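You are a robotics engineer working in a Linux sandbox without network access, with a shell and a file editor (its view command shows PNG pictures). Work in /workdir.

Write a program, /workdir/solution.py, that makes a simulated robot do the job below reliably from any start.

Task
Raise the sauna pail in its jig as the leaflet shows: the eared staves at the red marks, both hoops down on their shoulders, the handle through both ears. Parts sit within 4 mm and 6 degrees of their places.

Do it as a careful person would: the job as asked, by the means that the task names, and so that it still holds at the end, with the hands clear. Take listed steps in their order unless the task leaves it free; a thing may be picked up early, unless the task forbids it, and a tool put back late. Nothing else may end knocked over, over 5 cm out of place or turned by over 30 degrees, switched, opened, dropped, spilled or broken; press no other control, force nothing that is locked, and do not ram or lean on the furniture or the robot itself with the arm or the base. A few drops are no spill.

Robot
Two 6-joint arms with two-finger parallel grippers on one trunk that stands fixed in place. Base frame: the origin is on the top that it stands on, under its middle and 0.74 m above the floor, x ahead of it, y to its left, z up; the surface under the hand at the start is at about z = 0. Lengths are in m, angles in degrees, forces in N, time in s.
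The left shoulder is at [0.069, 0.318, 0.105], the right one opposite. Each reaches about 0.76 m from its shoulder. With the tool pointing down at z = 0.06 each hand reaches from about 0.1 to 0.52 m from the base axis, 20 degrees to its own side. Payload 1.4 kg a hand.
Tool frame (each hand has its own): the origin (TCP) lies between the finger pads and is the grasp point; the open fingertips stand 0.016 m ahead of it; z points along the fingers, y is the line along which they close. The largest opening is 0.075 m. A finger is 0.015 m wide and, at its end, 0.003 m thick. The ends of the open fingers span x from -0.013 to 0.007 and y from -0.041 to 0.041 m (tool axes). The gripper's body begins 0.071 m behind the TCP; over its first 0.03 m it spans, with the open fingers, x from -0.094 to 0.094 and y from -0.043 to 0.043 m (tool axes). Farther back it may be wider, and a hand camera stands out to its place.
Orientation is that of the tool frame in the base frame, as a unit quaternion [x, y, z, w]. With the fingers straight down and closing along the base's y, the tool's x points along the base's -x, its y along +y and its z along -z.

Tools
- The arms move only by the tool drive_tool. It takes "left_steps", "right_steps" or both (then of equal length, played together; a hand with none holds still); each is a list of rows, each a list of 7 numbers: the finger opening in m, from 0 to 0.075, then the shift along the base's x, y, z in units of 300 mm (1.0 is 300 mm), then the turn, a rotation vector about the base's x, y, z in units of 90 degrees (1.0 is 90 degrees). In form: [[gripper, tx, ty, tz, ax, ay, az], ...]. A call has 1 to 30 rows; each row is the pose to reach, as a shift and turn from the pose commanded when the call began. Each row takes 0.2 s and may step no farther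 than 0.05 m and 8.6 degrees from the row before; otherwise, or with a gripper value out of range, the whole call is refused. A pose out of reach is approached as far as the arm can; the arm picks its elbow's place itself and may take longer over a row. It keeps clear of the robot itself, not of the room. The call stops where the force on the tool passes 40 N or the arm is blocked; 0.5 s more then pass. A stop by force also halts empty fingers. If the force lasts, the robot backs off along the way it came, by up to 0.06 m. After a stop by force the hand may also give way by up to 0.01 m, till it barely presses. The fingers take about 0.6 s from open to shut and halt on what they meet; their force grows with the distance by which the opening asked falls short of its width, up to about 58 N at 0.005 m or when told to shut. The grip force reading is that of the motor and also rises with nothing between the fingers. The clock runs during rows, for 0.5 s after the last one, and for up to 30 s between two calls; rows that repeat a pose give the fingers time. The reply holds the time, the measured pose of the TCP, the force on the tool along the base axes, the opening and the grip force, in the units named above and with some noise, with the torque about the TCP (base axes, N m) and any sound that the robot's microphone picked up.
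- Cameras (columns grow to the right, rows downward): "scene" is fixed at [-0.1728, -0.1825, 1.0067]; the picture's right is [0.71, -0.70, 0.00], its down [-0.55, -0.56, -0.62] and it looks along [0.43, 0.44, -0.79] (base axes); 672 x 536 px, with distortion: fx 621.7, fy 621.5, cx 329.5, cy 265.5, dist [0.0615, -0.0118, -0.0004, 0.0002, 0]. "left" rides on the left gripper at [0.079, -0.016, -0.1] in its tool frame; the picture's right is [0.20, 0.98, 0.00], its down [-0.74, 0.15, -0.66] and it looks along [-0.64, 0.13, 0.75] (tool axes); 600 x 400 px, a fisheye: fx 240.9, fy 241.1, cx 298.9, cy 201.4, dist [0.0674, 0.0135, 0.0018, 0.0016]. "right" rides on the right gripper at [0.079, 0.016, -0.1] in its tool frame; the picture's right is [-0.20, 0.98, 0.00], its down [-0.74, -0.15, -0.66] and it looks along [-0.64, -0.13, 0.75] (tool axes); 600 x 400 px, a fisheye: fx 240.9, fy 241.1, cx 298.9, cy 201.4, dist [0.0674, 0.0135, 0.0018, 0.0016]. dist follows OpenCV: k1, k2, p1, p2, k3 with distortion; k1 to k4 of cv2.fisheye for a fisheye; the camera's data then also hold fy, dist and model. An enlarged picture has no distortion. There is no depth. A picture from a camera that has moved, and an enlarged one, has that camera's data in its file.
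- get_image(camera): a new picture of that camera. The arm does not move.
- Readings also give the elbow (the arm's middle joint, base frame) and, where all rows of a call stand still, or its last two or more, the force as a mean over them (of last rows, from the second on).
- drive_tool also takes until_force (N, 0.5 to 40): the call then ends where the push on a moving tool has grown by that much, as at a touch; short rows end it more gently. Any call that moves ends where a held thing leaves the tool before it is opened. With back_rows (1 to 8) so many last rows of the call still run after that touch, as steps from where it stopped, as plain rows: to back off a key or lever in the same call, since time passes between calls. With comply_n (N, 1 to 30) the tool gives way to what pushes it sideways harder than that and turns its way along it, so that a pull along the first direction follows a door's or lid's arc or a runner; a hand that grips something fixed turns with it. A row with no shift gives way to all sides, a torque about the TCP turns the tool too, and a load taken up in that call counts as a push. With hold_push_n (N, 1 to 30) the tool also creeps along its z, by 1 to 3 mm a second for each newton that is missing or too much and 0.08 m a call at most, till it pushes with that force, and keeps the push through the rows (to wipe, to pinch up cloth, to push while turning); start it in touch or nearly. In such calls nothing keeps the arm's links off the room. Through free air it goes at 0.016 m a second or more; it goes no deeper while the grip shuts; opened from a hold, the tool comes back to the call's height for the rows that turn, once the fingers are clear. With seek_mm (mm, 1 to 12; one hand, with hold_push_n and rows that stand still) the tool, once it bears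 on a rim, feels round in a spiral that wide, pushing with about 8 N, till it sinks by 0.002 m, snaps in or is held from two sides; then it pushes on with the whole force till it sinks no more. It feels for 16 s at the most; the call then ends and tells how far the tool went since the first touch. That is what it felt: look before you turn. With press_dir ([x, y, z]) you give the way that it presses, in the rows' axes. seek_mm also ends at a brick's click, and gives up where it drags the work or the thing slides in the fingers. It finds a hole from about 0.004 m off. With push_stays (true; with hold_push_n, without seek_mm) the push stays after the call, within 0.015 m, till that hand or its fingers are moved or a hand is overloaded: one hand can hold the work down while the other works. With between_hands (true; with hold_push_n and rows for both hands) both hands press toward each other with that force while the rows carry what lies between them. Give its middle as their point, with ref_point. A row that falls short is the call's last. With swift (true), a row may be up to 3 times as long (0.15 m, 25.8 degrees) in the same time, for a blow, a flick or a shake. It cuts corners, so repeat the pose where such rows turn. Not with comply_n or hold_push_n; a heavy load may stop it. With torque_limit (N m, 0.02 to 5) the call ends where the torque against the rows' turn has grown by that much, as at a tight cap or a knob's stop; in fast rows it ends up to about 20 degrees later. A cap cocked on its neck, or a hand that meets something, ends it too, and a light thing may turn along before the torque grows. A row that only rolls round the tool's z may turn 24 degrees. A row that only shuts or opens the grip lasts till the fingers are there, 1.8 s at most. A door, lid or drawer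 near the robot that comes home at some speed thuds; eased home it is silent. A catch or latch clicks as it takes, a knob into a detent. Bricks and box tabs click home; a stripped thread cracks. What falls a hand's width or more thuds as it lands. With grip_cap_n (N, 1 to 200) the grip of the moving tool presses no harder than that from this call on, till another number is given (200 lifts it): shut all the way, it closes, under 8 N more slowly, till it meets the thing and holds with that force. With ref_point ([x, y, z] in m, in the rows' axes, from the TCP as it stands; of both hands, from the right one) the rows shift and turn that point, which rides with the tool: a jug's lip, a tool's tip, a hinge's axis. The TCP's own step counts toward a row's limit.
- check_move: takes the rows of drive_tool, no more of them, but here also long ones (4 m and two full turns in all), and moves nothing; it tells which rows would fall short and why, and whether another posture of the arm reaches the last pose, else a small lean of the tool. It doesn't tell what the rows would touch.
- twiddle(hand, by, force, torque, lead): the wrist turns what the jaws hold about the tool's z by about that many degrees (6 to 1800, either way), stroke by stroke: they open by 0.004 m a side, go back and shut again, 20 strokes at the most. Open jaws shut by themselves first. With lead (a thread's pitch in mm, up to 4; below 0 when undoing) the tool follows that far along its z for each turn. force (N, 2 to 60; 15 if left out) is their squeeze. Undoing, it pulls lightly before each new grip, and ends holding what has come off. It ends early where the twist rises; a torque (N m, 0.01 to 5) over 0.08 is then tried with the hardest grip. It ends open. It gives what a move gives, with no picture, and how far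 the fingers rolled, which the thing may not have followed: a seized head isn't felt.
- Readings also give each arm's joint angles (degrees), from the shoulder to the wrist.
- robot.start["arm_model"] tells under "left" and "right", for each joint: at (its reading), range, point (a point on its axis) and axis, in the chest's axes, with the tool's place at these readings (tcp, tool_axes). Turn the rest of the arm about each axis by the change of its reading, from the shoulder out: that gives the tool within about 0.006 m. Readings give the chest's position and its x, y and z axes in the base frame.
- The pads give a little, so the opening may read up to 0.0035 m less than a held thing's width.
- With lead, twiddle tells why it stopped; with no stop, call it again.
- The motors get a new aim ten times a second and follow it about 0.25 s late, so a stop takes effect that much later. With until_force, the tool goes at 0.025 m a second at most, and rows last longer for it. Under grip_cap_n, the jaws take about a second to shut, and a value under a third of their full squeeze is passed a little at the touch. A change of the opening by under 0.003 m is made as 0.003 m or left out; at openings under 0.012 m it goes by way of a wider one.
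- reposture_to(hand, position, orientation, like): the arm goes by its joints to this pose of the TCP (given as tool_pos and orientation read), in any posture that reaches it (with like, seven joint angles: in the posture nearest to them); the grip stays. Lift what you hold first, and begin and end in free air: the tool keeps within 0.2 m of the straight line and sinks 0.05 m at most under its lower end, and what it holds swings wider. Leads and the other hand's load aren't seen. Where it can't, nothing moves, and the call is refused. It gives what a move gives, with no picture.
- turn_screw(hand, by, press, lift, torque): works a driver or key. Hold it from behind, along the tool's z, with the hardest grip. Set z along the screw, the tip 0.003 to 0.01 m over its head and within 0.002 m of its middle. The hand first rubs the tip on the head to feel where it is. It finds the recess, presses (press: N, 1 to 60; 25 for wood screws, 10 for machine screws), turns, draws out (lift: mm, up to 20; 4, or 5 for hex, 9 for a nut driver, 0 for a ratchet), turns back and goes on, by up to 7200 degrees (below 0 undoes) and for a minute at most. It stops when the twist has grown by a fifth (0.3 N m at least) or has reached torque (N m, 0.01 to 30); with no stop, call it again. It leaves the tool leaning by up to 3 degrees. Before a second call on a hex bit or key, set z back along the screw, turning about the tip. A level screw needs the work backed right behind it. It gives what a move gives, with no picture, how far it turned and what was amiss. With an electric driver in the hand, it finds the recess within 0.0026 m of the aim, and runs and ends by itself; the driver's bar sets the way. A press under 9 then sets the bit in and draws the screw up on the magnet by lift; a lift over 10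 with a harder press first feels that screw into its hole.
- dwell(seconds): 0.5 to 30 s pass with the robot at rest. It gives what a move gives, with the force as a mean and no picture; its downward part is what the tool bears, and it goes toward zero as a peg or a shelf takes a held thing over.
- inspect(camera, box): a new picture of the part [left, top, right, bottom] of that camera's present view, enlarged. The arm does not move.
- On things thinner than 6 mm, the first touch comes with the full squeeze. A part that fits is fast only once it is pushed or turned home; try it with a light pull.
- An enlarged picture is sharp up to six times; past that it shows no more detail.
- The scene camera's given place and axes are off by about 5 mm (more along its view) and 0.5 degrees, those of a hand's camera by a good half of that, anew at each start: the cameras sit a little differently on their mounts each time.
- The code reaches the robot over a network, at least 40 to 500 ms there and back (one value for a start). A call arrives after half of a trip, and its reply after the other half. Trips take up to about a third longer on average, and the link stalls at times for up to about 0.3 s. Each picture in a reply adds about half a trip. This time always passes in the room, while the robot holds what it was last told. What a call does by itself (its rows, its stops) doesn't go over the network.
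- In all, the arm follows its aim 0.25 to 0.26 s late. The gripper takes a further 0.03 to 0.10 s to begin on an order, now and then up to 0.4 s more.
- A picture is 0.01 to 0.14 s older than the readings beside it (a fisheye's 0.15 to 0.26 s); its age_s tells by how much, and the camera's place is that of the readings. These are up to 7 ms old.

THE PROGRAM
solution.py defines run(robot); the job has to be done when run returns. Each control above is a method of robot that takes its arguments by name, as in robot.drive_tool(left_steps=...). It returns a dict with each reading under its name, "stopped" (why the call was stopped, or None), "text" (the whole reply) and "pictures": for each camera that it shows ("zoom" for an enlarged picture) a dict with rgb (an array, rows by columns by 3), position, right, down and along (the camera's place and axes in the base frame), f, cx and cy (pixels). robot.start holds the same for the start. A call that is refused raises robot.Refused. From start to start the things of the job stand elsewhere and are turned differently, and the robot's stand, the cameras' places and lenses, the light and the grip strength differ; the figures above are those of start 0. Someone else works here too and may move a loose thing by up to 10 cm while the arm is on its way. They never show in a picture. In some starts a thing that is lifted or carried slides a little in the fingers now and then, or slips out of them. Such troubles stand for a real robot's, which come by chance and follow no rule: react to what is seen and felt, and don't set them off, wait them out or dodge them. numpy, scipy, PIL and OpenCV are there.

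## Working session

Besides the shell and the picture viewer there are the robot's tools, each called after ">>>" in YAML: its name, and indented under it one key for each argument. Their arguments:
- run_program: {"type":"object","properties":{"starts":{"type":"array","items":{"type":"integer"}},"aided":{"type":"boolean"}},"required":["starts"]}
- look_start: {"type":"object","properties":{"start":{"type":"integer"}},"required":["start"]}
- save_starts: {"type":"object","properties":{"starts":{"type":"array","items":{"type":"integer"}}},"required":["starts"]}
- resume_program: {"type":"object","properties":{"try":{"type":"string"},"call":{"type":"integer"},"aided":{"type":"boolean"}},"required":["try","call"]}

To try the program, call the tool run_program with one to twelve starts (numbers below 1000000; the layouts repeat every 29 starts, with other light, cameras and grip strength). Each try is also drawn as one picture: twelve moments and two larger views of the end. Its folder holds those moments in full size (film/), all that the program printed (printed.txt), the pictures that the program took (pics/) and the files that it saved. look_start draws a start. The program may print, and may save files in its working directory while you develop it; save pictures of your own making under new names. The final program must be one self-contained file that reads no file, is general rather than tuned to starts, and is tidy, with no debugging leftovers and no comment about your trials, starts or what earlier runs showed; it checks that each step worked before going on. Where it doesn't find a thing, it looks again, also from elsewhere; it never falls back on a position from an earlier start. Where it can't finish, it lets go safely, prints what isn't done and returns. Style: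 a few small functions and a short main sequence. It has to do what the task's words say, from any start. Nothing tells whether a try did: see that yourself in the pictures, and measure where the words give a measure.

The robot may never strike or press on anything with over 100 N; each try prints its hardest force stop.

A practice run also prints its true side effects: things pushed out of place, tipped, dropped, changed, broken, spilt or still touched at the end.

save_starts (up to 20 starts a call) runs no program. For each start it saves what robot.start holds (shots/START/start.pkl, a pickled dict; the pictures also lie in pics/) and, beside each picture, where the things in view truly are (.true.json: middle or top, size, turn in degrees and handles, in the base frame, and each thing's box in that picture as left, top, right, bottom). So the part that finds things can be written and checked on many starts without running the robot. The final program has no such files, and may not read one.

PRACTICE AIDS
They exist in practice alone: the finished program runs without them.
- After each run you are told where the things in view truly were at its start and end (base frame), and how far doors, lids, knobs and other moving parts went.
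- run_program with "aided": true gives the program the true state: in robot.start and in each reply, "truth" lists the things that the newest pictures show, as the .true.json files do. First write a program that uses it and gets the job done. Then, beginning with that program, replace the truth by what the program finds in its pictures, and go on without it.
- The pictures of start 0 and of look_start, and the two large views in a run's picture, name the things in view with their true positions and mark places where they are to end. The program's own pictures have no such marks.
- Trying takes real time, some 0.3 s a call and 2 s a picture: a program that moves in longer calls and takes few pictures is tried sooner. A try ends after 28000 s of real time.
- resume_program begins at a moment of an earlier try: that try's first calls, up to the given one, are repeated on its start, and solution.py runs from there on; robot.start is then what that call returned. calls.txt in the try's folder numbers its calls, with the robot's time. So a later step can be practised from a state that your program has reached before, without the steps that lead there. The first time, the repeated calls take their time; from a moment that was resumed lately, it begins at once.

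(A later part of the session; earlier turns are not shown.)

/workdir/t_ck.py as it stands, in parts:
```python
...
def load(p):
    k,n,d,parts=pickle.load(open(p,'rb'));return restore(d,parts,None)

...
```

```bash
cd /workdir && cat src/d_*.py src/e_*.py src/f_*.py
```

```text
# ---------------------------------------------------------------- the arm

JOINTS = [0, 1, 3, 4, 5, 6]
BACKLASH = np.array([0.15, 0.03, 0, 0.05, 0.07, 0.05])
FRICTION = np.array([0.4, 0.85, 0.8, 0.6, 0.7, 0.5])      # how far an aim leads a moving joint
LOAD = np.array([0, 3, 0, 0, 0, 0])                       # how that grows per metre of the hand's lever
LEAD_RANGE = (-1.2, -2.2, -1.8, -3.2, -1.6, -1.3), (1, 2.2, 1.4, 1.4, 1.5, 1.4)
SAG = np.array([0, 0.5, 0, 4, 12, 4])                     # degrees per metre of the hand's lever
STRIDE = np.array([7, 8, 7, 5, 5, 3])                     # about the mm that a degree moves the hand
ROW = np.array([300, 300, 300, 90, 90, 90])


class Arm:
    """The left arm: its kinematics, its errors and a servo that works against joint friction.

    The errors are those of the base's pose, the joints' zeros, their sag and the camera's mount.
    """

    def __init__(self, robot, base):
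        start, model = robot.start, robot.start["arm_model"]["left"]
        self.robot, self.base = robot, base
        self.zero, self.limits = np.array(model["at"])[JOINTS], np.array(model["range"])[JOINTS].T
        self.limits[0, 2] = 25                            # the elbow is never stretched out
        self.pivots = 1000 * (np.array(model["point"])[JOINTS] + start["chest position"])
        self.axes = unit(np.array(model["axis"])[JOINTS])
        self.tool = frame(*1000 * np.add(model["tcp"], start["chest position"]))
        self.tool[:3, :3] = np.linalg.multi_dot(np.linalg.svd(np.transpose(model["tool_axes"]))[::2])
        self.error = np.zeros(24)
        self.cov = np.diag(np.square([15, 15, 6, 1, 1, 1, 1, 1, 1, 1.2, 2, 2,
                                      0.01, 1, 1, 3, 4, 4, 2.3, 2.3, 2.3, 0.25, 0.25, 0.25]))
        self.lead = np.array([-FRICTION, FRICTION])
        self.aim, self.opening = self.tool, 75
        self.motor, self.slack = self.zero, np.zeros(6)
        self.read(start)

    def chain(self, q):
        """The tool's pose and the joints' axes and pivots in the base frame, by the drawing."""
        pose, axes, pivots = np.eye(4), [], []
        for axis, pivot, angle in zip(self.axes, self.pivots, q - self.zero):
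            axes.append(pose[:3, :3] @ axis)
            pivots.append(apply(pose, pivot))
            step = frame(0, 0, 0, *axis * angle)
            step[:3, 3] = pivot - step[:3, :3] @ pivot
            pose = pose @ step
        return pose @ self.tool, axes, np.array(pivots)

    def nominal(self, q):
        """The tool's pose in the base frame by the drawing, and its Jacobian."""
        pose, axes, pivots = self.chain(q)
        return pose, np.c_[np.radians(np.cross(axes, pose[:3, 3] - pivots)), axes].T

    def spine(self, q):
        """Points along the middle of the arm, from above the shoulder to the wrist."""
        pivots = apply(frame(*self.error[:6]) @ self.base, self.chain(q)[2])
        return np.linspace(pivots[1:-1], pivots[2:], 9).transpose(1, 0, 2).reshape(-1, 3)[5:]

    def levers(self, q):
        """The lever, in metres, with which the hand's weight pulls on each joint."""
        pose, slopes = self.nominal(q)
        return -(np.degrees(slopes[2]) + np.cross(slopes[3:].T, pose[:3, :3] @ (-35, 0, -90))[:, 2]) / 1000

    def pose(self, q=None, change=0):
        """The tool's true pose, now or at the joint angles q, with the errors changed by so much."""
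        q, error = self.q if q is None else q, self.error + change
        bent = q + error[6:12] + (SAG + error[12:18]) * self.levers(q)
        return frame(*error[:6]) @ self.base @ self.nominal(bent)[0]

    def mount(self, change=0):
        return MOUNT @ frame(*(self.error + change)[18:])

    def slopes(self, q):
        return np.kron(np.eye(2), self.base[:3, :3]) @ self.nominal(q)[1]

    def solve(self, goal, q=None):
        """The joint angles for a pose of the tool, or None where it is out of reach."""
        if q is None:
            local = inv(self.base) @ goal
            bearing = np.degrees(np.arctan2(*(local[:3, 3] - self.pivots[0])[1::-1]))
            roll = np.degrees(np.arctan2(-local[0, 1], local[1, 1])) - bearing
            q = np.array([-bearing, 20, 80, 70, 90, (roll + 180) % 360 - 180])
        for _ in range(25):
            miss = offset(goal, self.pose(q))
            if norm(miss) < 0.02:
                return q if self.leeway(q) > 1 else None
            step = np.linalg.solve(self.slopes(q), miss)
            q = q + step * min(1, 20 / abs(step).max())
        return None

    def leeway(self, q):
        return min((q - self.limits[0]).min(), (self.limits[1] - q).min())

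    def read(self, reply):
        """Take in the readings; the tool's position refines the rounded joint angles."""
        motor = np.array(reply["left_joint angles"])[JOINTS]
        pose, slopes = self.nominal(motor)
        miss, slopes = 1000 * np.array(reply["left_tool_pos"]) - pose[:3, 3], slopes[:3]
        motor += slopes.T @ np.linalg.solve(slopes @ slopes.T + 8 * np.eye(3), miss)
        self.slack = np.clip(self.slack + (self.motor - motor) / 0.15, -1, 1)
        self.motor, self.q = motor, motor + BACKLASH * self.slack
        self.width, self.force = 1000 * reply["left_opening"], np.array(reply["left_contact_force"])

    def drive(self, aims, **options):
        """Command these joint angles one after the other, as rows of poses."""
        poses = [self.aim]
        for aim in aims:
            last, step = poses[-1], offset(self.nominal(aim)[0], poses[-1])
            count = int(max(norm(step[:3]) / 45, norm(step[3:]) / 8)) + 1
            poses += [moved(last, step * (i + 1) / count) for i in range(count)]
        for first in range(1, len(poses), 30):
            rows = [[self.opening / 1000, *(offset(p, self.aim) / ROW).tolist()] for p in poses[first:first + 30]]
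            reply = self.robot.drive_tool(left_steps=rows, **options)
            self.aim = poses[first + len(rows) - 1]
            self.read(reply)
            if reply["stopped"]:
                self.aim = self.nominal(self.motor)[0]
                return require(abs(self.motor - aims[-1]).max() < 5, "the arm was stopped: " + reply["stopped"])

    def follow(self, path, learn=True):
        """Drive through joint angles; each aim leads its joint by what friction takes."""
        ways = np.clip(np.diff([self.q, *path], axis=0) / 0.03, -1, 1)
        friction = (self.lead[1] - self.lead[0]) / 2 + LOAD * (self.levers(path[-1]) - 0.25)
        aims = np.clip(path + self.lead.mean(0) + ways * friction, *self.limits + [[0.3], [-0.3]])
        self.drive([*aims, aims[-1]])
        driven = np.flatnonzero(abs(ways[-1]) == 1)
        if len(path) > 1:
            self.slack[driven] = -ways[-1, driven]
            self.q = self.motor + BACKLASH * self.slack
        if learn:
            self.lead[(ways[-1, driven] > 0).astype(int), driven] += np.clip((path[-1] - self.q)[driven], -0.5, 0.5) / 2
            self.lead = np.clip(self.lead, *LEAD_RANGE)

    def rest(self, opening=None):
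        """Stand with no pull on the joints, and set the fingers' opening."""
        self.opening = self.opening if opening is None else opening
        self.drive([self.motor + self.lead.mean(0)] * (1 if opening is None else 5))

    def line(self, goal, stride=6, learn=True):
        """Move the tool along a straight line."""
        start, path = self.pose(), [self.q]
        step = offset(goal, start)
        count = int(norm(step * (1, 1, 1, 3, 3, 3)) / stride) + 1
        for i in range(count):
            path.append(self.solve(moved(start, step * (i + 1) / count), path[-1]))
            require(path[-1] is not None, "a pose is out of reach")
        self.follow(np.array(path[1:]), learn)

    def glide(self, goal, point=np.eye(4), stride=3):
        """Take a frame that rides on the tool to the goal in short steps, each from where it has got to."""
        start = self.pose() @ point
        step = offset(goal, start)
        count = int(norm(step[:3]) / stride) + 1
        for i in range(count):
            target = moved(start, step * (i + 1) / count)
            self.line(target @ inv(point), np.inf)
            require(offset(target, self.pose() @ point)[:3] @ unit(step[:3]) < 5, "the way is blocked")

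    @contextlib.contextmanager
    def way_back(self):
        """If what follows fails, take the tool back to where it stands now."""
        start = self.pose()
        try:
            yield
        except Trouble:
            self.glide(start, stride=4)
            raise

    def settle(self, goal, point=np.eye(4), weights=(1, 1, 1, 1.5, 1.5, 1.5), tolerance=0.7):
        """Bring a frame that rides on the tool to the goal, moving as few joints as will do."""
        def miss(q):
            return weights * offset(inv(goal) @ self.pose(q) @ point, np.eye(4))

        for attempt in range(14):
            now = miss(self.q)
            if norm(now) < tolerance:
                break
            require(attempt < 4 or norm(now) < 6, "the way is blocked")
            slopes = np.transpose([100 * (miss(self.q + 0.01 * e) - now) for e in np.eye(6)])
            options = []
            for used in list(itertools.product((0, 1), repeat=6))[1:]:
                step = -np.linalg.lstsq(slopes * used, now, rcond=None)[0]
                options.append((np.sum((now + slopes @ step) ** 2) + np.sum((0.06 * slopes * used) ** 2), step))
            step = min(options, key=lambda option: option[0])[1]
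            self.follow(np.array([np.clip(self.q + step, *(self.limits + [[1], [-1]]))]))
        return norm(miss(self.q))


def route(start, goal, free):
    """Joint angles from start to goal along which free(q) holds (RRT-connect, then shortcuts)."""
    def steps(a, b):
        return np.linspace(a, b, int(norm((b - a) * STRIDE) / 8) + 2)[1:]

    def grow(tree, target):
        nearest = np.argmin([norm((branch[-1] - target) * STRIDE) for branch in tree])
        way = list(itertools.takewhile(free, steps(tree[nearest][-1], target)))
        tree += [tree[nearest] + [q] for q in way[:0:-5][::-1]]
        return tree[nearest] + [target] if way and np.allclose(way[-1], target) else None

    trees, low, high = ([[start]], [[goal]]), np.minimum(start, goal), np.maximum(start, goal)
    for attempt in range(1500):
        side = attempt % 2
        if attempt:
            spread = np.array([10, 15, 20, 25, 15, 15]) * min(2, 0.5 + attempt / 60)
            grow(trees[side], RNG.uniform(low - spread, high + spread))
        joined = grow(trees[1 - side], trees[side][-1][-1])
        if joined:
            path = trees[side][-1] + joined[-2::-1]
            path = path[::-1] if side else path
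            break
    else:
        raise Trouble("no free way was found")
    path = np.vstack([start, *[steps(a, b) for a, b in zip(path, path[1:])]])
    for _ in range(25 if attempt else 0):
        i, j = sorted(RNG.choice(len(path), 2, replace=False))
        if all(map(free, RNG.permutation(steps(path[i], path[j])))):
            path = np.vstack([path[:i + 1], steps(path[i], path[j]), path[j + 1:]])
    return path[:0:-2][::-1]


# ---------------------------------------------------------------- the workplace

DOWN = frame(ry=180)
DRIFT = np.diag(np.square([0] * 6 + [0.06] * 6 + [0] * 12))
GIRTH = 36                                                # the radius of the arm's links
FOUND = 0.6                                               # the share of its edges by which a thing counts as seen


def best_of(fits):
    return max(fits, key=lambda entry: entry[0], default=(0, np.eye(4)))


def looking(arm, x, y, z, lean, roll=0, swing=0):
    """A tool pose at this place that leans away from the arm's base, or swung aside from that."""
    bearing = np.degrees(np.arctan2(*((x, y, z) - apply(arm.base, arm.pivots[0]))[1::-1]))
    return frame(x, y, z, rz=bearing + swing) @ frame(ry=-lean) @ frame(rz=roll) @ DOWN


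def reachable(arm, goal, point=np.eye(4)):
    """The goal for a frame that rides on the tool, leaned away from the arm's base as far as the wrist needs."""
    x, y = unit(goal[:2, 3] - apply(arm.base, arm.pivots[0])[:2])
    poses = (moved(goal, lean * np.array([0, 0, 0, y, -x, 0])) for lean in range(40))
    return next((pose for pose in poses if arm.solve(raised(pose, 5) @ inv(point)) is not None), goal)


class Cell:
    """What stands where, what the left hand holds, and the means to look and to move among it.

    The poses of the hand and of what it holds are given in the tool's frame.
    """

    def __init__(self, robot):
        self.robot, self.arm, self.hand, self.held = robot, Arm(robot, np.eye(4)), make_hand(75), None
        self.jig, self.bottom, self.handle = make_jig(), make_bottom(), make_handle()
        self.staves = [make_stave(slot in (4, 9), in_rack(slot)) for slot in range(10)]
        self.hoops = [make_hoop("broad hoop", 78.9, 22), make_hoop("narrow hoop", 75.75, 14)]
        self.ears, self.parts = {-1: self.staves[9], 1: self.staves[4]}, [self.jig, *self.staves]
        self.shoulder = Part("shoulder", [box(-65, 65, -65, 65, -60, 130)])
        self.view = self.scene = View(robot.start["pictures"]["scene"])
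        self.source = self.grip = self.play = self.width = None     # where and how the held piece was taken
        self.fallen = None

    def riders(self):
        return [(part, part.pose) for part in (self.hand, self.held) if part]

    def scenery(self, part, pose, world):
        """All things with their poses in the camera's frame; the one part takes this pose."""
        things = [(p, world @ p.pose) for p in self.parts] + [(p, self.view.tool @ at) for p, at in self.riders()]
        return [(p, at) for p, at in things if p is not part] + [(part, pose)]

    def look(self, *viewpoint):
        """Take a picture with the hand camera and calibrate the arm on the jig in it."""
        arm = self.arm
        if viewpoint:
            self.travel(reachable(arm, looking(arm, *viewpoint)), 25)
        self.view = View(self.robot.get_image(camera="left")["pictures"]["left"])
        self.view.tool, arm.cov = inv(arm.mount()), arm.cov + DRIFT
        return self.calibrate(self.jig, lambda z: inv(arm.pose(change=z) @ arm.mount(z)),
                              lambda pose: self.scenery(self.jig, pose, pose))

    def calibrate(self, part, place, scenery=lambda pose: []):
        arm = self.arm
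        for doubt in (0, 20 * DRIFT):
            change, cov, share = fit(self.view, part, place, arm.cov + doubt, scenery)
            if share > FOUND:
                arm.error, arm.cov = arm.error + change, cov
                break
        self.view.world = inv(arm.pose() @ arm.mount())
        return share > FOUND

    def align(self, view, world, part, spread):
        """Adopt a picture of another camera, whose pose is corrected on a part that it shows."""
        self.view, view.tool = view, world @ self.arm.pose()
        change, _, share = fit(view, part, lambda z: frame(*z) @ world @ part.pose, np.diag(np.square(spread)),
                               lambda pose: self.scenery(part, pose, pose @ inv(part.pose)))
        view.world = frame(*change) @ world
        view.tool = view.world @ self.arm.pose()
        return share > 0.45

    def enlarge(self, camera, wide, point, half, part, spread):
        """The same for an enlarged picture round a point, of a camera that has not moved since its wide one."""
        u, v = wide.project(apply(wide.world, point)).astype(int).tolist()
        close = View(self.robot.inspect(camera=camera, box=[u - half, v - half, u + half, v + half])["pictures"]["zoom"])
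        return self.align(close, close.world @ wide.stated @ wide.world, part, spread)

    def overview(self, point):
        return self.enlarge("scene", self.scene, point, 110, self.jig, (0.1, 0.1, 3, 0.05, 0.05, 0.1))

    def measure(self, part, guess, spread, fewest=15):
        """The share of a part's edges found in the last picture, and its pose, from a guess of this spread."""
        view = self.view

        def pose(z):
            return frame(*z) @ guess if part is self.held else guess @ frame(*z)
        change, _, share = fit(view, part, lambda z: (view.tool if part is self.held else view.world) @ pose(z),
                               np.diag(np.square(spread)), lambda at: self.scenery(part, at, view.world), fewest)
        return share, pose(change)

    def locate(self, part, spread, least=FOUND, guesses=()):
        """Correct a part's pose by the last picture, starting from it or from the guesses; whether it was seen."""
        share, pose = best_of(self.measure(part, guess, spread, 55) for guess in guesses or [part.pose])
        if share > least:
            part.pose = pose
        return share > least

    def clearance(self, q, riders, limit, skip=()):
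        """How near the arm and the riders (parts with their poses in the tool's frame) come to anything."""
        pose, spine = self.arm.pose(q), self.arm.spine(q)
        parts = [part for part in self.parts if part not in skip]
        for part in parts:
            limit = part.distance(apply(inv(part.pose), spine), limit + GIRTH) - GIRTH
        for rider, place in riders:
            place = pose @ place
            limit = min(limit, (rider.wire @ place[2, :3]).min() + place[2, 3])
            for part in (*parts, self.shoulder):
                if limit > 0:
                    limit = gap(rider, place, part, part.pose, limit)
        return limit

    def room(self, pose, opening, skip=()):
        """How well a pose of the tool, and the way up from it, keep from things and from the joints' limits."""
        total = 0
        for height in (0, 20, 45):
            q = self.arm.solve(raised(pose, height))
            if q is None:
                return -np.inf
            room = self.clearance(q, [(make_hand(opening), np.eye(4))], 30, skip)
            total -= 1 / max(0.01, min(room, 1.5 * self.arm.leeway(q)))
        return total

    def travel(self, goal, margin=10):
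        """Take the tool to a pose by a way that keeps the margin, as far as the ends allow."""
        arm, riders = self.arm, self.riders()
        ends = [arm.q, arm.solve(goal)]
        require(ends[1] is not None, "a pose is out of reach")
        room = [self.clearance(q, riders, margin) for q in ends]

        def free(q):
            away = [max(0, norm((q - end) * STRIDE) - 40) for end in ends]
            need = min(margin, *[min(0.6 * r, r - 1) + 0.1 * d for r, d in zip(room, away)])
            return arm.leeway(q) > 0.5 and self.clearance(q, riders, need + 1) > need
        arm.follow(route(*ends, free))

    def set_fingers(self, opening):
        self.arm.rest(opening)
        self.hand = make_hand(round(self.arm.width, 1))


# ---------------------------------------------------------------- finding things

TABLE_VIEWS = [(-30, -270, 250, 28, -20), (-100, 250, 250, 20, 0), (0, -260, 250, 28, -60),
               (60, 200, 250, 28, 0), (-180, -320, 250, 28, 30), (-120, 320, 250, 28, -30)]
PAIL_VIEWS = [(-20, -160, 220, 40, 60), (-20, 160, 220, 40, -40)]
HANDLE_VIEW = (-100, -10, 260, 40, -20)
SLANTS = [frame(y=-80, rx=tilt) @ frame(y=80) for tilt in (8, 14, 20, 27)]


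def grid(middle, reach, spacing=4):
    steps = np.arange(-reach, reach, spacing)
    return np.array([(x, y, 0) for x in steps for y in steps], float) + middle


def search(cell, part, spots, turns, spread=ON_TABLE, slants=(np.eye(4),)):
    """The best fit of a part in the last picture: the share of its edges found, and its pose."""
    guesses = scan(cell.view, part, spots, [frame(rz=turn) @ slant for turn in turns for slant in slants])
    return best_of(cell.measure(part, guess, spread, len(part.edges) / 3) for guess in guesses)


def find_station(cell):
    """Find the jig and the leaflet in the scene picture; if the arm is in the way, raise and swing it."""
    arm, leaflet, parts = cell.arm, make_leaflet(), cell.parts
    for swing in (0, -35, 70, 0):
        cell.view, cell.parts = View(cell.robot.get_image(camera="scene")["pictures"]["scene"]), []
        cell.view.tool = cell.view.world @ arm.pose()
        share, pose = search(cell, cell.jig, grid(arm.pivots[0] * (1, 1, 0) + (350, 0, 0), 350, 5), range(-8, 9, 4))
        leaflet_share, leaflet.pose = search(cell, leaflet, grid(pose[:3, 3] + (400, 0, 0), 280, 5), range(-12, 13, 3))
        cell.parts = parts
        if min(share, leaflet_share) > 0.48:
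            break
        arm.line(reachable(arm, looking(arm, *arm.pose()[:2, 3], 250, 25)))
        arm.follow(np.linspace(arm.q, arm.q + (swing, 0, 0, 0, 0, 0), 20))
    else:
        raise Trouble("the jig and its leaflet were not found")
    arm.base, leaflet.pose, cell.scene.world = inv(pose), inv(pose) @ leaflet.pose, cell.view.world @ pose
    cell.shoulder.pose = arm.base @ frame(*arm.pivots[0])
    cell.parts.append(leaflet)


def calibrate_arm(cell):
    """Look at the jig and at the fingers in several postures, then round the table."""
    seen = 0
    for viewpoint in ((), (-70, 0, 250, 25, 0), (-30, -40, 250, 25, -80), (-30, 40, 250, 25, 80)):
        seen += cell.look(*viewpoint)
        cell.calibrate(cell.hand, lambda z: inv(cell.arm.mount(z)))
    require(seen > 1, "the hand camera does not find the jig")
    for viewpoint in TABLE_VIEWS[:2]:
        cell.look(*viewpoint)
        for piece in (cell.bottom, *cell.hoops, cell.handle):
            if piece not in cell.parts:
                spot(cell, piece)


def spot(cell, piece):
    """Search the last picture for a loose piece, and note it if it is there."""
    spots = grid(CRADLE, 60, 3) if piece is cell.handle else grid((0, 0, 0), 550)
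    fits = [search(cell, piece, spots, piece.turns, piece.spread)]
    if piece is cell.fallen and piece in cell.hoops:      # it may lie on a rack, or lean on one
        spots, spread = grid(piece.pose[:3, 3] * (1, 1, 0), 160), (4, 4, 3, 3, 3, 0.01)
        fits.append(search(cell, piece, spots + (0, 0, RIM), [0], piece.spread))
        fits.append(search(cell, piece, spots, range(0, 360, 30), spread, SLANTS))
    share, pose = best_of(fits)
    if share > (0.5 if piece in cell.hoops else FOUND):
        piece.pose = pose
        cell.parts.append(piece)


def find(cell, piece):
    """Look for a piece from one place after another, first near where it last was."""
    for viewpoint in sorted(TABLE_VIEWS, key=lambda place: norm(place[:3] - piece.pose[:3, 3])):
        if piece not in cell.parts:
            cell.look(*viewpoint)
            spot(cell, piece)
    require(piece in cell.parts, f"the {piece.name} was not found")


def confirm(cell, piece, least):
    """Look at a piece again; if it ought to show and does not, forget its place."""
    cell.look()
    share, pose = cell.measure(piece, piece.pose, piece.spread, 70)
    if share > least:
        piece.pose = pose
    elif share:
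        cell.parts.remove(piece)
        raise Trouble(f"the {piece.name} is not where it was")


def sightings(cell, piece, spread, guesses, viewpoints=((), *PAIL_VIEWS, HANDLE_VIEW)):
    """The poses at which the hand's and the scene camera find a piece, from one viewpoint after another."""
    for viewpoint in viewpoints:
        for picture in (lambda: cell.look(*viewpoint), lambda: cell.overview(guesses[0][:3, 3])):
            if picture() and cell.locate(piece, spread, 0.45, guesses):
                yield piece.pose
```

```bash
cd /workdir && cat src/g_*.py
```

```text
# ---------------------------------------------------------------- handling

LOOSE = (0.4, 0.7, 0.4, 1.2, 0.15, 1.5)    # how a piece may shift and turn in the tool's frame
FIRM = (0.4, 0.3, 0.4, 0.5, 0.15, 0.4)     # the same for a stave, once it has been seen there
SLIDE = np.array([3, 0, 3, 0, 3, 0])


def pick(cell, piece, grasp, back, lift):
    """Grasp a piece, given the tool's pose in the piece's frame, and lift it."""
    arm = cell.arm
    cell.set_fingers(piece.width + 16)
    cell.travel(reachable(arm, piece.pose @ frame(z=back) @ grasp))
    confirm(cell, piece, 0.45)
    arm.line(reachable(arm, piece.pose @ frame(z=back) @ grasp))
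    with arm.way_back():
        arm.line(piece.pose @ grasp)
        arm.settle(piece.pose @ grasp, tolerance=1.2)
        confirm(cell, piece, 0.4)
        require(near(arm.pose(), piece.pose @ grasp, 6, 6), f"the fingers are not round the {piece.name}")
        cell.set_fingers(0)
        if abs(arm.width - piece.width) > 4:
            cell.set_fingers(piece.width + 16)
            raise Trouble(f"the {piece.name} is not in the fingers")
    cell.look()
    cell.parts.remove(piece)
    cell.held, cell.source, cell.play, cell.width = piece, piece.pose, LOOSE, arm.width
    cell.grip = piece.pose = inv(arm.pose()) @ piece.pose
    arm.line(over(cell, cell.source, 0, 0, lift) @ inv(piece.pose))
    carried(cell)
    if piece in cell.staves:
        cell.grip, cell.play = piece.pose, FIRM
    arm.line(over(cell, cell.source, 0, 0, lift) @ inv(piece.pose))


def over(cell, place, *shift):
    """A pose of the held piece that is shifted from a place, and leans if it has to."""
    return reachable(cell.arm, place @ frame(*shift), cell.held.pose)


def holding(cell):
    """Whether a piece is still between the fingers."""
    if cell.held and cell.arm.width < cell.width / 2:
        cell.held.pose = cell.arm.pose() @ cell.held.pose
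        cell.fallen, cell.held = cell.held, None
    return cell.held is not None


def carried(cell):
    """Look at the held piece again, which may have slid in the fingers; its pose in the jig's frame."""
    piece = cell.held
    require(holding(cell), f"the {piece.name} slipped out of the fingers")
    cell.look()
    views, tool = [cell.view], cell.arm.pose()
    if piece in cell.staves and cell.overview(apply(tool @ piece.pose, piece.middle)):
        views.insert(0, cell.view)                        # the hand's camera sees staves only edge-on
    for cell.view in views:
        share, steady = cell.measure(piece, cell.grip, cell.play, 100)
        guesses = [inv(tool) @ raised(tool @ cell.grip, -depth) for depth in (0, 6, 12) if share]
        slid_share, slid = best_of(cell.measure(piece, guess, cell.play + SLIDE, 100) for guess in guesses)
        if slid_share > max(0.45, share) + 0.1:
            cell.grip = piece.pose = steady = slid
    if share > FOUND:
        piece.pose = steady
    return tool @ piece.pose


def lower(cell, seat, height, out=0):
    """Lower the held piece onto its seat; where it catches on an edge, try again a little aside."""
    arm, piece = cell.arm, cell.held
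    for x, y in ((0, 0), (1.2, 0), (0.6, 1.5), (-1, 0), (0.6, -1.5)):
        carried(cell)
        above, low = over(cell, seat, out + x, y, height), seat @ frame(out / 2 + x, y, 3)
        arm.settle(above, piece.pose, (1, 1, 0.5, 1.2, 1.2, 1))
        if near(carried(cell), above, 3, 2.5):
            arm.line(low @ inv(piece.pose), 2, False)
            if near(carried(cell), low, 4, 3):
                return arm.line(raised(seat, -1) @ inv(piece.pose), 2, False)
            arm.glide(above, piece.pose, 4)
    raise Trouble(f"the {piece.name} does not go down")


def let_go(cell, opening, up, aside=0):
    """Open the fingers and draw them back."""
    piece, arm = cell.held, cell.arm
    piece.pose, cell.held = arm.pose() @ piece.pose, None
    cell.parts.append(piece)
    cell.set_fingers(opening)
    arm.line(reachable(arm, frame(0, aside, up) @ arm.pose()))


# ---------------------------------------------------------------- the job

# For each stave: its slot, its place round the jig, and the grasp (side, tilt, shift, height).
STAVES = [(4, 90, -1, 38, 4, 145), (9, 270, 1, 45, 8, 145),
          (0, 126, -1, 40, -7, 122), (6, 234, 1, 42, -9, 123), (5, 198, -1, -5, 0, 113), (2, 162, -1, 25, -5, 123),
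          (1, 54, -1, 0, -8, 119), (3, 18, -1, 15, 0, 113), (7, 306, 1, 0, 0, 119), (8, 342, 1, 25, -5, 123)]
# A hoop's way over the ears (shift along them, height, tilt): tilted, it is hooked over one ear first.
HOOKING = [(-4, 228, 6), (-4, 216, 6), (-4, 199, 6), (3, 199, 6), (2, 189, 0), (0, 178, 0), (0, 150, 0)]
TIP, HANDLE_GRASP = frame(y=180), frame(y=6, ry=-30) @ frame(z=1, rz=-90) @ DOWN


def place_bottom(cell):
    arm, bottom = cell.arm, cell.bottom
    seats = [frame(z=PLATFORM, rz=turn) for turn in range(0, 360, 36)]

    def room(grasp, *places):
        return max(cell.room(place @ grasp, 38, [bottom]) for place in places) - 0.2 * grasp[2, 2]
    if not holding(cell):
        find(cell, bottom)
        grasps = [inv(bottom.pose) @ looking(arm, *bottom.pose[:3, 3] + (0, 0, 38), lean, 0, swing)
                  for lean in range(10, 51, 10) for swing in range(-42, 43, 7)]
        grasps = sorted(grasps, key=lambda grasp: -room(grasp, bottom.pose))[:12]
        pick(cell, bottom, max(grasps, key=lambda grasp: room(grasp, bottom.pose) + room(grasp, *seats)), 45, 40)
    seat = max(seats, key=lambda place: room(inv(bottom.pose), place))
    cell.travel(raised(seat, 25) @ inv(bottom.pose))
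    with arm.way_back():
        for height in (6, 1):
            carried(cell)
            arm.line(raised(seat, height) @ inv(bottom.pose))
            arm.settle(raised(seat, height), bottom.pose, (1, 1, 0.6, 0.7, 0.7, 0.8), 0.45)
        require(near(carried(cell), seat, 3, 2), "the bottom does not go down")
    let_go(cell, 36, 45)
    confirm(cell, bottom, 0.45)
    require(near(bottom.pose, seat, 1.3, 1.3), "the bottom is off its seat")


def place_stave(cell, slot, angle, side, tilt, shift, height):
    arm, stave, eared = cell.arm, cell.staves[slot], height > STAVE_TOP
    seat, spread = frame(rz=angle) @ frame(INSIDE + 0.2, 0, FLOOR), (1, 1, 1, 1, 1, 2)
    if holding(cell):                                     # after trouble, show it to the scene camera
        arm.line(reachable(arm, raised(arm.pose(), 20)))
        cell.look(*TABLE_VIEWS[0])
        carried(cell)
    else:
        if stave not in cell.parts:
            places = [stave.pose, in_rack(slot), seat]
            require(next(sightings(cell, stave, spread, places), None) is not None, f"the {stave.name} was not found")
            cell.parts.append(stave)
        pick(cell, stave, frame(3.8, shift * side, height, rz=90 * side) @ DOWN @ frame(ry=-tilt), 25 if eared else 15, 27)
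    cell.travel(over(cell, seat, 12, 0, 28) @ inv(stave.pose))
    carried(cell)
    arm.settle(over(cell, seat, 5, 0, 23), stave.pose, (1, 1, 0.5, 1.2, 1.2, 1), 1)
    lower(cell, seat, 20, 1)
    let_go(cell, 20, 30 if eared else 22)
    poses = sightings(cell, stave, spread, [seat, stave.pose])
    require(any(near(pose, seat, 3, 4) for pose in poses), f"the {stave.name} is off its seat")


def place_hoop(cell, which, release):
    arm, hoop = cell.arm, cell.hoops[which]
    aside = RNG.uniform(-1.5, 1.5) if holding(cell) else 0          # a further try takes a slightly other way
    if not holding(cell):
        if hoop is cell.fallen and near(hoop.pose, frame(z=140, rz=145), 50, 10):
            return cell.parts.append(hoop)                          # it slipped out round the staves
        find(cell, hoop)
        pinch = frame(hoop.inner + 0.9, 6, hoop.height + 8, rz=-90) @ DOWN @ frame(ry=-38)
        poses = [hoop.pose @ frame(rz=turn) for turn in range(0, 360, 15)]
        hoop.pose = max(poses, key=lambda pose: cell.room(pose @ pinch, 18, [hoop]))
        pick(cell, hoop, pinch, 20, 30)
    way = [frame(aside, y, z, rx=tilt) @ frame(rz=145) for y, z, tilt in (*HOOKING, (0, release + 12, 0))]
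    cell.travel(way[0] @ inv(hoop.pose), 12)
    with arm.way_back():
        for pose in way[1:]:
            carried(cell)
            arm.glide(pose, hoop.pose)
            if pose is way[1]:
                arm.settle(pose, hoop.pose, (1, 1, 0.4, 1, 1, 0.1), 0.5)
        lower(cell, frame(z=release, rz=145), 12)
    let_go(cell, 6, 35)


def seat_hoop(cell, which, shoulder):
    """A hoop falls the last of its way; if it hangs, press it down with the fingertips below either ear."""
    arm, hoop, seat = cell.arm, cell.hoops[which], frame(z=shoulder)
    poses = sightings(cell, hoop, (0.5, 0.5, 3, 1, 1, 0.01), [raised(seat, z) for z in range(0, 64, 8)], PAIL_VIEWS)
    if any(near(pose, seat, 3.5, 3) for pose in poses):
        return
    cell.set_fingers(0)
    for side in cell.ears:
        tip = frame(0, side * (hoop.inner - 0.5), shoulder + hoop.height, rx=-side * 32) @ frame(ry=-31)
        tool = tip @ frame(0, side * 3, 16) @ DOWN
        above = raised(tool, hoop.pose[2, 3] - shoulder + 12)
        cell.travel(frame(y=side * 8) @ above)
        cell.look()
        arm.settle(above)
        arm.line(raised(tool, -1), 3, False)
        arm.line(frame(y=side * 8) @ above)
    raise Trouble(f"the {hoop.name} was not down")


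@contextlib.contextmanager
def onlooker(cell):
    """Bring the right hand's camera level with the ears for a while; gives its picture."""
    start, base = cell.robot.start, cell.arm.base
    home = frame(*np.multiply(start["right_tool_pos"], 1000))
    home[:3, :3] = Rotation.from_quat(start["right_orientation"]).as_matrix()
    step = offset(inv(base) @ frame(185, -370, 205, rz=72) @ frame(ry=-55) @ frame(rz=10) @ DOWN, home) / ROW

    def move(way):
        rows = [[0.075, *(way * step * min(1, i / 22)).tolist()] for i in range(1, 26)]
        require(not cell.robot.drive_tool(right_steps=rows)["stopped"], "the right arm was stopped")
    move(1)
    try:
        view = View(cell.robot.get_image(camera="right")["pictures"]["right"])
        require(cell.align(view, view.world @ inv(base), cell.jig, (10, 10, 10, 3, 3, 3)), "the right camera does not find the jig")
        yield view
    finally:
        move(-1)


def hole(ear):
    return apply(ear.pose, np.array([3.5, 0, HOLE]))


def ear_line(cell):
    """The frame over the jig's middle whose y axis runs through the ears' holes."""
    first, way = hole(cell.ears[-1]), unit(hole(cell.ears[1]) - hole(cell.ears[-1]))
    return frame(*first - way * first[1] / way[1], *np.degrees(np.cross((0, 1, 0), way)))


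def locate_ear(cell, side):
    """Find an eared stave, which may have tipped inward over the bottom's edge."""
    pivot = frame(rz=90 * side) @ frame(INSIDE, 0, FLOOR + 21)
    guesses = [pivot @ frame(ry=-lean) @ frame(z=-21) for lean in (0, 2, 4, 6)]
    return cell.locate(cell.ears[side], (0.5, 1, 0.3, 0.5, 1, 1), 0.5, guesses)


def aim_handle(cell, wide, side, y):
    """Bring the handle's tip before an ear's hole, as the left camera and an enlarged right picture show them."""
    arm, handle, ear = cell.arm, cell.handle, cell.ears[side]
    for _ in range(5):
        require(holding(cell), "the handle slipped out of the fingers")
        cell.look()
        cell.locate(handle, (3, 1, 0.05, 0.01, 0.02, 1.5))
        cell.enlarge("right", wide, hole(ear) - (0, 0, 10), 45, ear, (0.1, 0.1, 0.1, 0.6, 0.6, 0.3))
        share, pose = best_of(cell.measure(handle, handle.pose, (0.3, 0.3, 1.6 * k, 0.01, k, 0.5)) for k in (0.6, 2.5))
        handle.pose = pose if share > 0.45 else handle.pose
        cell.locate(cell.ears[1], (0.1, 1.5, 0.3, 0.7, 0.05, 0.3), 0.55)
        goal = ear_line(cell) @ frame(y=y)
        if share > 0.45 and near(arm.pose() @ handle.pose @ TIP, goal, 1.3, 2):
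            return
        arm.settle(goal, handle.pose @ TIP, (1, 0.7, 1, 2, 0.3, 2), 0.6)
    raise Trouble("the handle's tip is not seen before the hole")


def place_handle(cell):
    arm, handle = cell.arm, cell.handle
    cell.look(*PAIL_VIEWS[0])
    for side in cell.ears:
        locate_ear(cell, side)
    if not holding(cell):
        find(cell, handle)
        pick(cell, handle, HANDLE_GRASP, 30, 40)
    cell.travel(ear_line(cell) @ frame(y=-90) @ inv(handle.pose @ TIP), 12)
    with onlooker(cell) as wide, arm.way_back():
        for side, before, beyond in ((-1, -79, 56), (1, 60, 86)):
            aim_handle(cell, wide, side, before)
            arm.glide(ear_line(cell) @ frame(y=beyond), handle.pose @ TIP)
    arm.settle(ear_line(cell) @ frame(y=86), handle.pose @ TIP, (0.5, 0.7, 0.5, 1, 0.1, 1), 1.2)
    let_go(cell, 26, 0, -25)


def straddle(side, inner, outer):
    """The opening and the tool's pose with one fingertip over the handle and one at its end, this far out."""
    opening = min(75, (outer - inner) / np.cos(np.radians(21)))
    fingertip = frame(z=FLOOR + HOLE, ry=-43 - 9 * side) @ frame(0, side * inner, 11.5, rx=-21 * side)
    return opening, fingertip @ frame(0, side * opening / 2, 16) @ DOWN


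def right_ear(cell, side, inner, outer):
    """Take an ear's inner face and the handle's end, now this far out, past their places and back to them."""
    arm, home = cell.arm, np.array([INSIDE - 6.5, 90])
    stages = np.linspace((inner - 13, outer + 4), home + 3, 4)
    opening, pose = straddle(side, *stages[0])
    cell.set_fingers(opening)
    cell.travel(pose @ frame(z=-25))
    cell.look()
    arm.settle(pose @ frame(z=-25), tolerance=1.5)
    for tips in (*stages, home + 7.5, home + 3, home):
        opening, pose = straddle(side, *tips)
        arm.line(pose)
        arm.settle(pose, weights=(0.5, 1, 0.7, 0.7, 0.3, 0.3), tolerance=0.9)
        if opening < arm.opening - 1:
            cell.set_fingers(opening)
            cell.look()
    cell.set_fingers(opening + 14)
    arm.line(pose @ frame(z=-25))


def true_handle(cell):
    """Sliding the handle drags the ears along: right them, and centre it between them."""
    handle = cell.handle
    handle.edges = handle.edges[abs(handle.edges[:, 1] - 90) > 60]      # only its ends tell where it lies
    for _ in range(4):
        cell.look(*HANDLE_VIEW)
        require(all([locate_ear(cell, side) for side in cell.ears]), "the ears are not seen")
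        guesses = [ear_line(cell) @ frame(y=y) for y in range(-97, -83, 3)]
        require(cell.locate(handle, (0.7, 1.2, 0.5, 0.3, 0.01, 0.3), 0.5, guesses), "the handle is not seen in the ears")
        shift = handle.pose[1, 3] + 90
        faces = {side: abs(hole(ear)[1]) - 3.5 for side, ear in cell.ears.items()}
        if min(faces.values()) > INSIDE - 4 and abs(shift) < 2.5:
            return
        side = max(faces, key=lambda s: s * shift - 2 * faces[s])
        right_ear(cell, side, faces[side], 90 + side * shift)
    raise Trouble("the handle does not lie midway in upright ears")


def put_back(cell):
    """Set a held piece down where it was taken from."""
    if holding(cell):
        cell.travel(over(cell, cell.source, 0, 0, 30) @ inv(cell.held.pose))
        lower(cell, cell.source, 26)
        let_go(cell, cell.held.width + 12, 30)


STEPS = [("finding the jig", find_station), ("looking round", calibrate_arm), ("the bottom", place_bottom),
         *[(f"the stave at {plan[1]} degrees", place_stave, *plan) for plan in STAVES],
         ("the broad hoop", place_hoop, 0, 95.5), ("its seat", seat_hoop, 0, 44),
         ("the narrow hoop", place_hoop, 1, 130.5), ("its seat", seat_hoop, 1, 104),
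         ("the handle", place_handle), ("its centring", true_handle)]


def persist(cell, step, *arguments):
    """Do a step, trying again after trouble; whether it was done."""
    for _ in range(5):
        try:
            step(cell, *arguments)
            return True
        except (Trouble, cell.robot.Refused) as trouble:
            print("Trouble:", trouble)
            cell.arm.read(cell.robot.dwell(seconds=1))
    return False


def run(robot):
    cell = Cell(robot)
    for done, (_, *step) in enumerate(STEPS):
        if not persist(cell, *step):
            persist(cell, put_back)
            persist(cell, Cell.look, *HANDLE_VIEW)
            print("Not done:", ", ".join(name for name, *_ in STEPS[done:]))
            return
    print("The pail is raised.")
```

```bash
cd /workdir && cat src/z_dev.py x_drop.py x_snap.py build.sh t_ck.py t_snap.py
```

```text
# ================================================================ development harness
import os, pickle, time, traceback, json
np.set_printoptions(precision=2, suppress=True, linewidth=220)
CFG = json.load(open('/workdir/cfg.json'))
class Rec:
    def __init__(s, robot, n=0): s.r, s.start, s.Refused, s.n, s.truth, s.t = robot, robot.start, robot.Refused, n, None, 0
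    def __getattr__(s, name):
        f = getattr(s.r, name)
        def g(**k):
            o = f(**k); s.n += 1
            if o.get('truth'): s.truth = o['truth']
            if 'reach' in o['text'] or o.get('stopped') or 'hear' in o['text'] or 'sound' in o['text']:
                log('   !!', s.n, o.get('stopped'), [l for l in o['text'].split('\n') if 'reach' in l or 'hear' in l or 'sound' in l], both=True)
            return o
        return g
def log(*a, both=False):
    with open('log.txt', 'a') as f: print(*a, file=f)
    if both: print(*a)
_near = near
def near(pose, goal, d, a):
    r = _near(pose, goal, d, a); log('   near', r, offset(inv(goal) @ pose, np.eye(4)), d, a); return r
_require = require
def require(c, text):
    if not c: log(f'   TROUBLE at call {REC.n}:', text, both=True)
    _require(c, text)
_carried = carried
def carried(cell):
    g = cell.grip; r = _carried(cell)
    if g is not cell.grip and cell.held: log(f'   SLID at call {REC.n}', cell.held.name, offset(cell.grip @ inv(g), np.eye(4)), both=True)
    return r
_set = Cell.set_fingers
def set_fingers(s, o):
    _set(s, o)
    if o == 0: log('   width', s.arm.width)
Cell.set_fingers = set_fingers
REC = None; COUNT = [0]
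_view_init = View.__init__
def view_init(s, p):
    _view_init(s, p); s.rgb = p['rgb']; s.n = REC.n; s.ov = None
View.__init__ = view_init
_fit = fit
def fit(view, part, place, cov, scenery, *a):
    r = _fit(view, part, place, cov, scenery, *a)
    pose = place(r[0]); e = view.visible(part.edges, pose, scenery(pose))
    if CFG.get('verbose', 1) and (part.name != 'jig' or len(e)): log(f'   [{view.n}] {part.name} {r[2]:.2f} n{len(e)}', r[0] if len(r[0]) < 7 else offset(inv(pose), inv(place(0 * r[0]))))
    if CFG.get('overlay', 1):
        if view.ov is None: view.ov = cv2.resize(view.rgb[:, :, ::-1], None, fx=2, fy=2, interpolation=cv2.INTER_CUBIC)
        if len(e):
            for p in view.outline(e, pose)[1]:
                cv2.circle(view.ov, tuple(np.round((p * 2 + .5) * 16).astype(int)), 11, (0, 0, 255) if r[2] < FOUND else (255, 255, 0) if part.name == 'jig' else (0, 255, 0), -1, cv2.LINE_AA, 4)
        os.makedirs('ov', exist_ok=True); cv2.imwrite(f'ov/{view.n:04d}.jpg', view.ov)
    if CFG.get('keep'):
        os.makedirs('fits', exist_ok=True); COUNT[0] += 1
        pickle.dump(dict(n=view.n, name=part.name, pose=pose, prior=place(0 * r[0]), share=r[2], scenery=[(p.name, m) for p, m in scenery(pose)], width=REC.cell.arm.width), open(f'fits/{COUNT[0]:04d}.pkl', 'wb'))
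        if not os.path.exists(f'fits/v{view.n:04d}.png'): cv2.imwrite(f'fits/v{view.n:04d}.png', view.rgb[:, :, ::-1])
    return r
_settle = Arm.settle
def settle(s, *a, **k):
    n = REC.n; r = _settle(s, *a, **k)
    if CFG.get('verbose', 1): log(f'   settle {r:.2f} in {REC.n - n}')
    return r
Arm.settle = settle
SERVO = []
_follow = Arm.follow
def follow(s, path, *a, **k):
    q0, m0, lead = s.q.copy(), s.motor.copy(), s.lead.copy(); drive = s.drive; got = []
    s.drive = lambda aims, **o: (got.append(np.array(aims)), drive(aims, **o))
    try: _follow(s, path, *a, **k)
    finally: del s.drive
    SERVO.append(dict(n=REC.n, q0=q0, m0=m0, lead=lead, path=path, aims=got[0], q=s.q.copy(), m=s.motor.copy(), force=s.force, held=REC.cell.held and REC.cell.held.name))
Arm.follow = follow
_route = route
def route(a, b, free):
    t = time.time(); r = _route(a, b, free)
    if CFG.get('verbose', 1): log(f'   route {len(r)} rows {time.time() - t:.1f}s')
    return r
def zoom(cell, name, point, size=100):
    v = cell.view; C = inv(v.world); u = v.project(apply(inv(C), np.array([point], float)))[0]
    u = np.clip(u, size / 2, (600 - size / 2, 400 - size / 2))
    p = cell.robot.inspect(camera='left', box=[int(u[0] - size / 2), int(u[1] - size / 2), int(u[0] + size / 2), int(u[1] + size / 2)])['pictures']['zoom']
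    z = View(p); rel = inv(v.stated) @ z.stated; rel[:3, 3] = 0
    os.makedirs('zoom', exist_ok=True); cv2.imwrite(f'zoom/{name}.png', p['rgb'][:, :, ::-1])
    pickle.dump((p, C @ rel, cell.arm.pose(), {q.name + str(i): q.pose for i, q in enumerate(cell.parts)}, cell.held and cell.held.pose), open(f'zoom/{name}.pkl', 'wb'))
if CFG.get('extra'): exec(open(CFG['extra']).read())
def dump(cell):
    parts = {id(p): p for p in [*cell.parts, *cell.staves, cell.hand]}
    d = dict(cell.__dict__); d.pop('robot'); d.pop('view', None); sc = d.pop('scene'); d['scene_'] = {k: v for k, v in sc.__dict__.items() if k not in ('image', 'rgb', 'ov')}; d.pop('ears'); a = dict(cell.arm.__dict__); a.pop('robot'); d['arm'] = a
    enc = lambda v: ('P', id(v)) if isinstance(v, Part) else [enc(x) for x in v] if isinstance(v, list) else v
    for v in [*d.values(), *cell.hoops]:
        if isinstance(v, Part): parts[id(v)] = v
    return {k: enc(v) for k, v in d.items()}, {k: dict(p.__dict__) for k, p in parts.items()}
def restore(d, parts, robot):
    P = {}
    for k, v in parts.items(): P[k] = Part.__new__(Part); P[k].__dict__.update(v)
    dec = lambda v: P[v[1]] if isinstance(v, tuple) and v[0] == 'P' else [dec(x) for x in v] if isinstance(v, list) else v
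    cell = Cell.__new__(Cell); cell.__dict__.update({k: dec(v) for k, v in d.items()}); cell.robot = robot
    cell.__dict__.setdefault('fallen', None); cell.__dict__.setdefault('play', LOOSE)
    cell.ears = {-1: cell.staves[9], 1: cell.staves[4]}
    a = Arm.__new__(Arm); a.__dict__.update(d['arm']); a.robot = robot; cell.arm = a
    if 'scene_' in d: cell.scene = View.__new__(View); cell.scene.__dict__.update(d['scene_'])
    elif robot: cell.scene = View(robot.get_image(camera='scene')['pictures']['scene']); cell.scene.world = cell.scene.world @ inv(a.base)
    return cell
def run(robot):
    global REC
    REC = Rec(robot); first = 0
    if CFG.get('resume'):
        first, REC.n, d, parts = pickle.load(open(CFG['resume'], 'rb')); cell = restore(d, parts, REC)
    else: cell = Cell(REC)
    REC.cell = cell; t0 = time.time(); marks = []
    try:
        for k, (name, *step) in enumerate(STEPS[:CFG.get('stop', 99)]):
            if k < first: continue
            pickle.dump((k, REC.n, *dump(cell)), open(f'ck{k:02d}.pkl', 'wb'))
            log(f'== {k} {name}: call {REC.n}, {time.time() - t0:.0f}s'); marks.append(f'{k}:{REC.n}')
            if not persist(cell, *step): log('NOT DONE', name, both=True); pickle.dump((k, REC.n, *dump(cell)), open('ckfail.pkl', 'wb')); persist(cell, put_back); break
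        pickle.dump((k + 1, REC.n, *dump(cell)), open(f'ck{k + 1:02d}.pkl', 'wb')); log(f'== end: call {REC.n}, {time.time() - t0:.0f}s cpu {time.process_time():.0f}', *marks, both=True)
    except Exception:
        log('call', REC.n, traceback.format_exc()[-900:], both=True)
    pickle.dump(SERVO, open('servo.pkl', 'wb'))
DROPS = list(CFG['drops'])
_travel = Cell.travel
def travel(s, goal, margin=10):
    if s.held in s.hoops and margin == 12 and DROPS:
        f = DROPS.pop(0); arm = s.arm; follow = arm.follow
        def part(path):
            d = [norm((arm.pose(q) @ s.held.pose)[:2, 3]) for q in path]
            follow(path[:max(1, int(np.argmax(np.array(d) < f)))] if min(d) < f else path)
        arm.follow = part
        try: _travel(s, goal, margin)
        except Trouble: pass
        finally: del arm.follow
        log('   DROP', f, 'at call', REC.n, (arm.pose() @ s.held.pose)[:3, 3], both=True)
        s.robot.drive_tool(left_steps=[[0.008, 0, 0, 0, 0, 0, 0]] * 4); arm.opening = 0; arm.rest(0)
        raise Trouble('dropped')
    _travel(s, goal, margin)
Cell.travel = travel
_find = find
def find(cell, piece):
    if piece is not cell.fallen or not CFG.get('collect'): return _find(cell, piece)
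    if piece in cell.parts: return
    data = dict(drop=piece.pose, views=[]); fits = []
    for vp in TABLE_VIEWS[:2]:
        cell.look(*vp)
        p = cell.robot.get_image(camera='scene')['pictures']['scene']
        true = [np.array(t['centre']) * 1000 - (300, 350, 0) for t in REC.truth if t['name'] == piece.name][0]
        cell.overview(piece.pose[:3, 3] * (1, 1, 0)); v = cell.view
        data['views'].append(dict(wide=p, world=cell.scene.world, tool=cell.arm.pose(), zoom={k: x for k, x in v.__dict__.items() if k not in ('image', 'ov')}))
        CFG['verbose'] = CFG['overlay'] = 0
        fits += [cell.measure(piece, frame(*true, rz=a) @ frame(rx=t) @ frame(z=-piece.height / 2), (1.5, 1.5, 1.5, 4, 4, .01), 150) for t in (0, 10, 20, 32, 45, 60) for a in range(0, 360 if t else 1, 30)]
        CFG['verbose'] = CFG['overlay'] = 1
    share, piece.pose = best_of(fits); data.update(true=true, pose=piece.pose)
    pickle.dump(data, open(f'drop{REC.n}.pkl', 'wb'))
    log('   TRUE', REC.n, true, round(share, 2), 'tilt', np.degrees(np.arccos(piece.pose[2, 2])).round(), both=True)
    piece.spread = (4, 4, 4, 2, 2, 0.01); cell.parts.append(piece)
def persist(cell, step, *a):
    left = 2
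    while left:
        n = len(DROPS)
        try: step(cell, *a); return True
        except (Trouble, cell.robot.Refused) as t:
            print('Trouble:', t); cell.arm.read(cell.robot.dwell(seconds=1)); left = 2 if len(DROPS) < n else left - 1
    return False
SNAP = []
_measure = Cell.measure
def measure(s, part, guess, spread, fewest=15):
    r = _measure(s, part, guess, spread, fewest)
    al = [*s.staves, s.bottom, *s.hoops, s.handle]
    if part in al:
        SNAP.append(dict(n=s.view.n, part=al.index(part), held=s.held is part, guess=guess, spread=spread, r=r, world=s.view.world, tool=s.view.tool, width=s.arm.width,
                         poses=[p.pose for p in al], there=[p in s.parts for p in al], grip=s.grip, fisheye=s.view.fisheye))
        pickle.dump(SNAP[-1], open('snap.pkl', 'ab'))
    return r
Cell.measure = measure
#!/bin/sh
cd /workdir; cat src/[a-y]_*.py > pail.py; cat pail.py src/z_dev.py > solution.py
[ -n "$1" ] && echo "$1" > cfg.json; python3 -m py_compile solution.py
import sys,pickle
import solution as S
from solution import *
def load(p):
    k,n,d,parts=pickle.load(open(p,'rb'));return restore(d,parts,None)

import types
S.REC=types.SimpleNamespace(n=0); S.CFG.update(keep=0,overlay=0)
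from t_pic import *
def snaps(run):
    f=open(f'runs/{run}/snap.pkl','rb'); out=[]
    while True:
        try: out.append(pickle.load(f))
        except EOFError: return out
```

```bash
cd /workdir && cat t_pic.py && cat > t_d1.py <<'E'
from t_ck import *
import glob
ims=[]
for f in sorted(glob.glob('runs/033_start6/drop*.pkl')):
    d=pickle.load(open(f,'rb'))
    print(f, d['true'], d['drop'][:3,3], np.degrees(np.arccos(d['pose'][2,2])))
    row=[]
    for v in d['views']:
        z=v['zoom']['rgb']; w=v['wide']['rgb']
        print(z.shape,w.shape)
        row+= [cv2.resize(w,(502,400)), cv2.resize(z,(400,400))]
    ims.append(np.hstack(row))
cv2.imwrite('v/a.png',np.vstack(ims)[:,:,::-1])
E
python3 t_d1.py
```

```text
from t_ck import *
import glob,json,os
from PIL import Image
def pics(run):
    calls=[int(l.split()[0]) for l in open(f'runs/{run}/calls.txt') if 'get_image' in l or 'inspect' in l]
    files=[f for f in sorted(glob.glob(f'runs/{run}/pics/*.png')) if not os.path.basename(f).startswith('000_')]
    assert len(calls)==len(files),(len(calls),len(files))
    return dict(zip(calls,files))
def view_of(f):
    return View(dict(json.load(open(f[:-4]+'.json')),rgb=np.array(Image.open(f).convert('RGB'))))
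def aligned(cell,f):
    """left-hand picture with the camera pose from the stated pose, the arm's errors and a jig fit"""
    v=view_of(f); a=cell.arm
    tool=v.stated@inv(MOUNT); q=a.solve(a.base@tool)
    if q is None: q=a.q
    for _ in range(20):
        p,J=a.nominal(q); q=q+np.linalg.solve(J,offset(tool,p))
    a.q=q; cell.view=v; v.tool=inv(a.mount()); cov=a.cov; a.cov=cov+20*DRIFT
    ok=cell.calibrate(cell.jig,lambda z: inv(a.pose(change=z)@a.mount(z)),lambda pose: cell.scenery(cell.jig,pose,pose)); a.cov=cov
    return ok
S.CFG['verbose']=0
def steps(run):
    L=[l for l in open(f'runs/{run}/log.txt') if l.startswith('== ') and not l.startswith('== end')]
    return [(int(l.split()[1]),int(l.split('call ')[1].split(',')[0])) for l in L]
if __name__=='__main__':
    run=sys.argv[1]; slot=int(sys.argv[2]); P=pics(run); st=steps(run); lo,hi=map(int,sys.argv[3:5])
    for n,f in P.items():
        if 'left' not in f or not lo<=n<=hi: continue
        k=max(k for k,c in st if c<n); cell=load(f'runs/{run}/ck{k:02d}.pkl'); cell.hand=make_hand(12)
        ok=aligned(cell,f); ear=cell.staves[slot]
        seat=frame(rz={9:270,4:90}[slot])@frame(INSIDE+.2,0,FLOOR)
        fits=[cell.measure(ear,seat@frame(ry=r),(.5,1,.3,.5,1.5,1.5),40) for r in (2,0,-2,-4,-6)]
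        sh,p=max(fits,key=lambda e:e[0])
        if sh>0.3: print(k,n,ok,round(sh,2),offset(inv(seat)@p,np.eye(4)),[round(f[0],2) for f in fits],flush=True)
runs/033_start6/drop514.pkl [  16. -279.   21.] [  24.9  -219.98  186.15] 11.2772873804439
(538, 672, 3) (536, 672, 3)
(538, 672, 3) (536, 672, 3)
runs/033_start6/drop542.pkl [  69. -167.   35.] [  73.18 -174.22  202.42] 1.197675165909743
(538, 672, 3) (536, 672, 3)
(538, 672, 3) (536, 672, 3)
runs/033_start6/drop567.pkl [  96. -182.   36.] [ 102.33 -190.03   83.33] 0.479292310772318
(538, 672, 3) (536, 672, 3)
(538, 672, 3) (536, 672, 3)
runs/033_start6/drop592.pkl [ 60. -63.  87.] [  43.98 -122.75  216.54] 69.01485877004245
(538, 672, 3) (536, 672, 3)
(538, 672, 3) (536, 672, 3)
```

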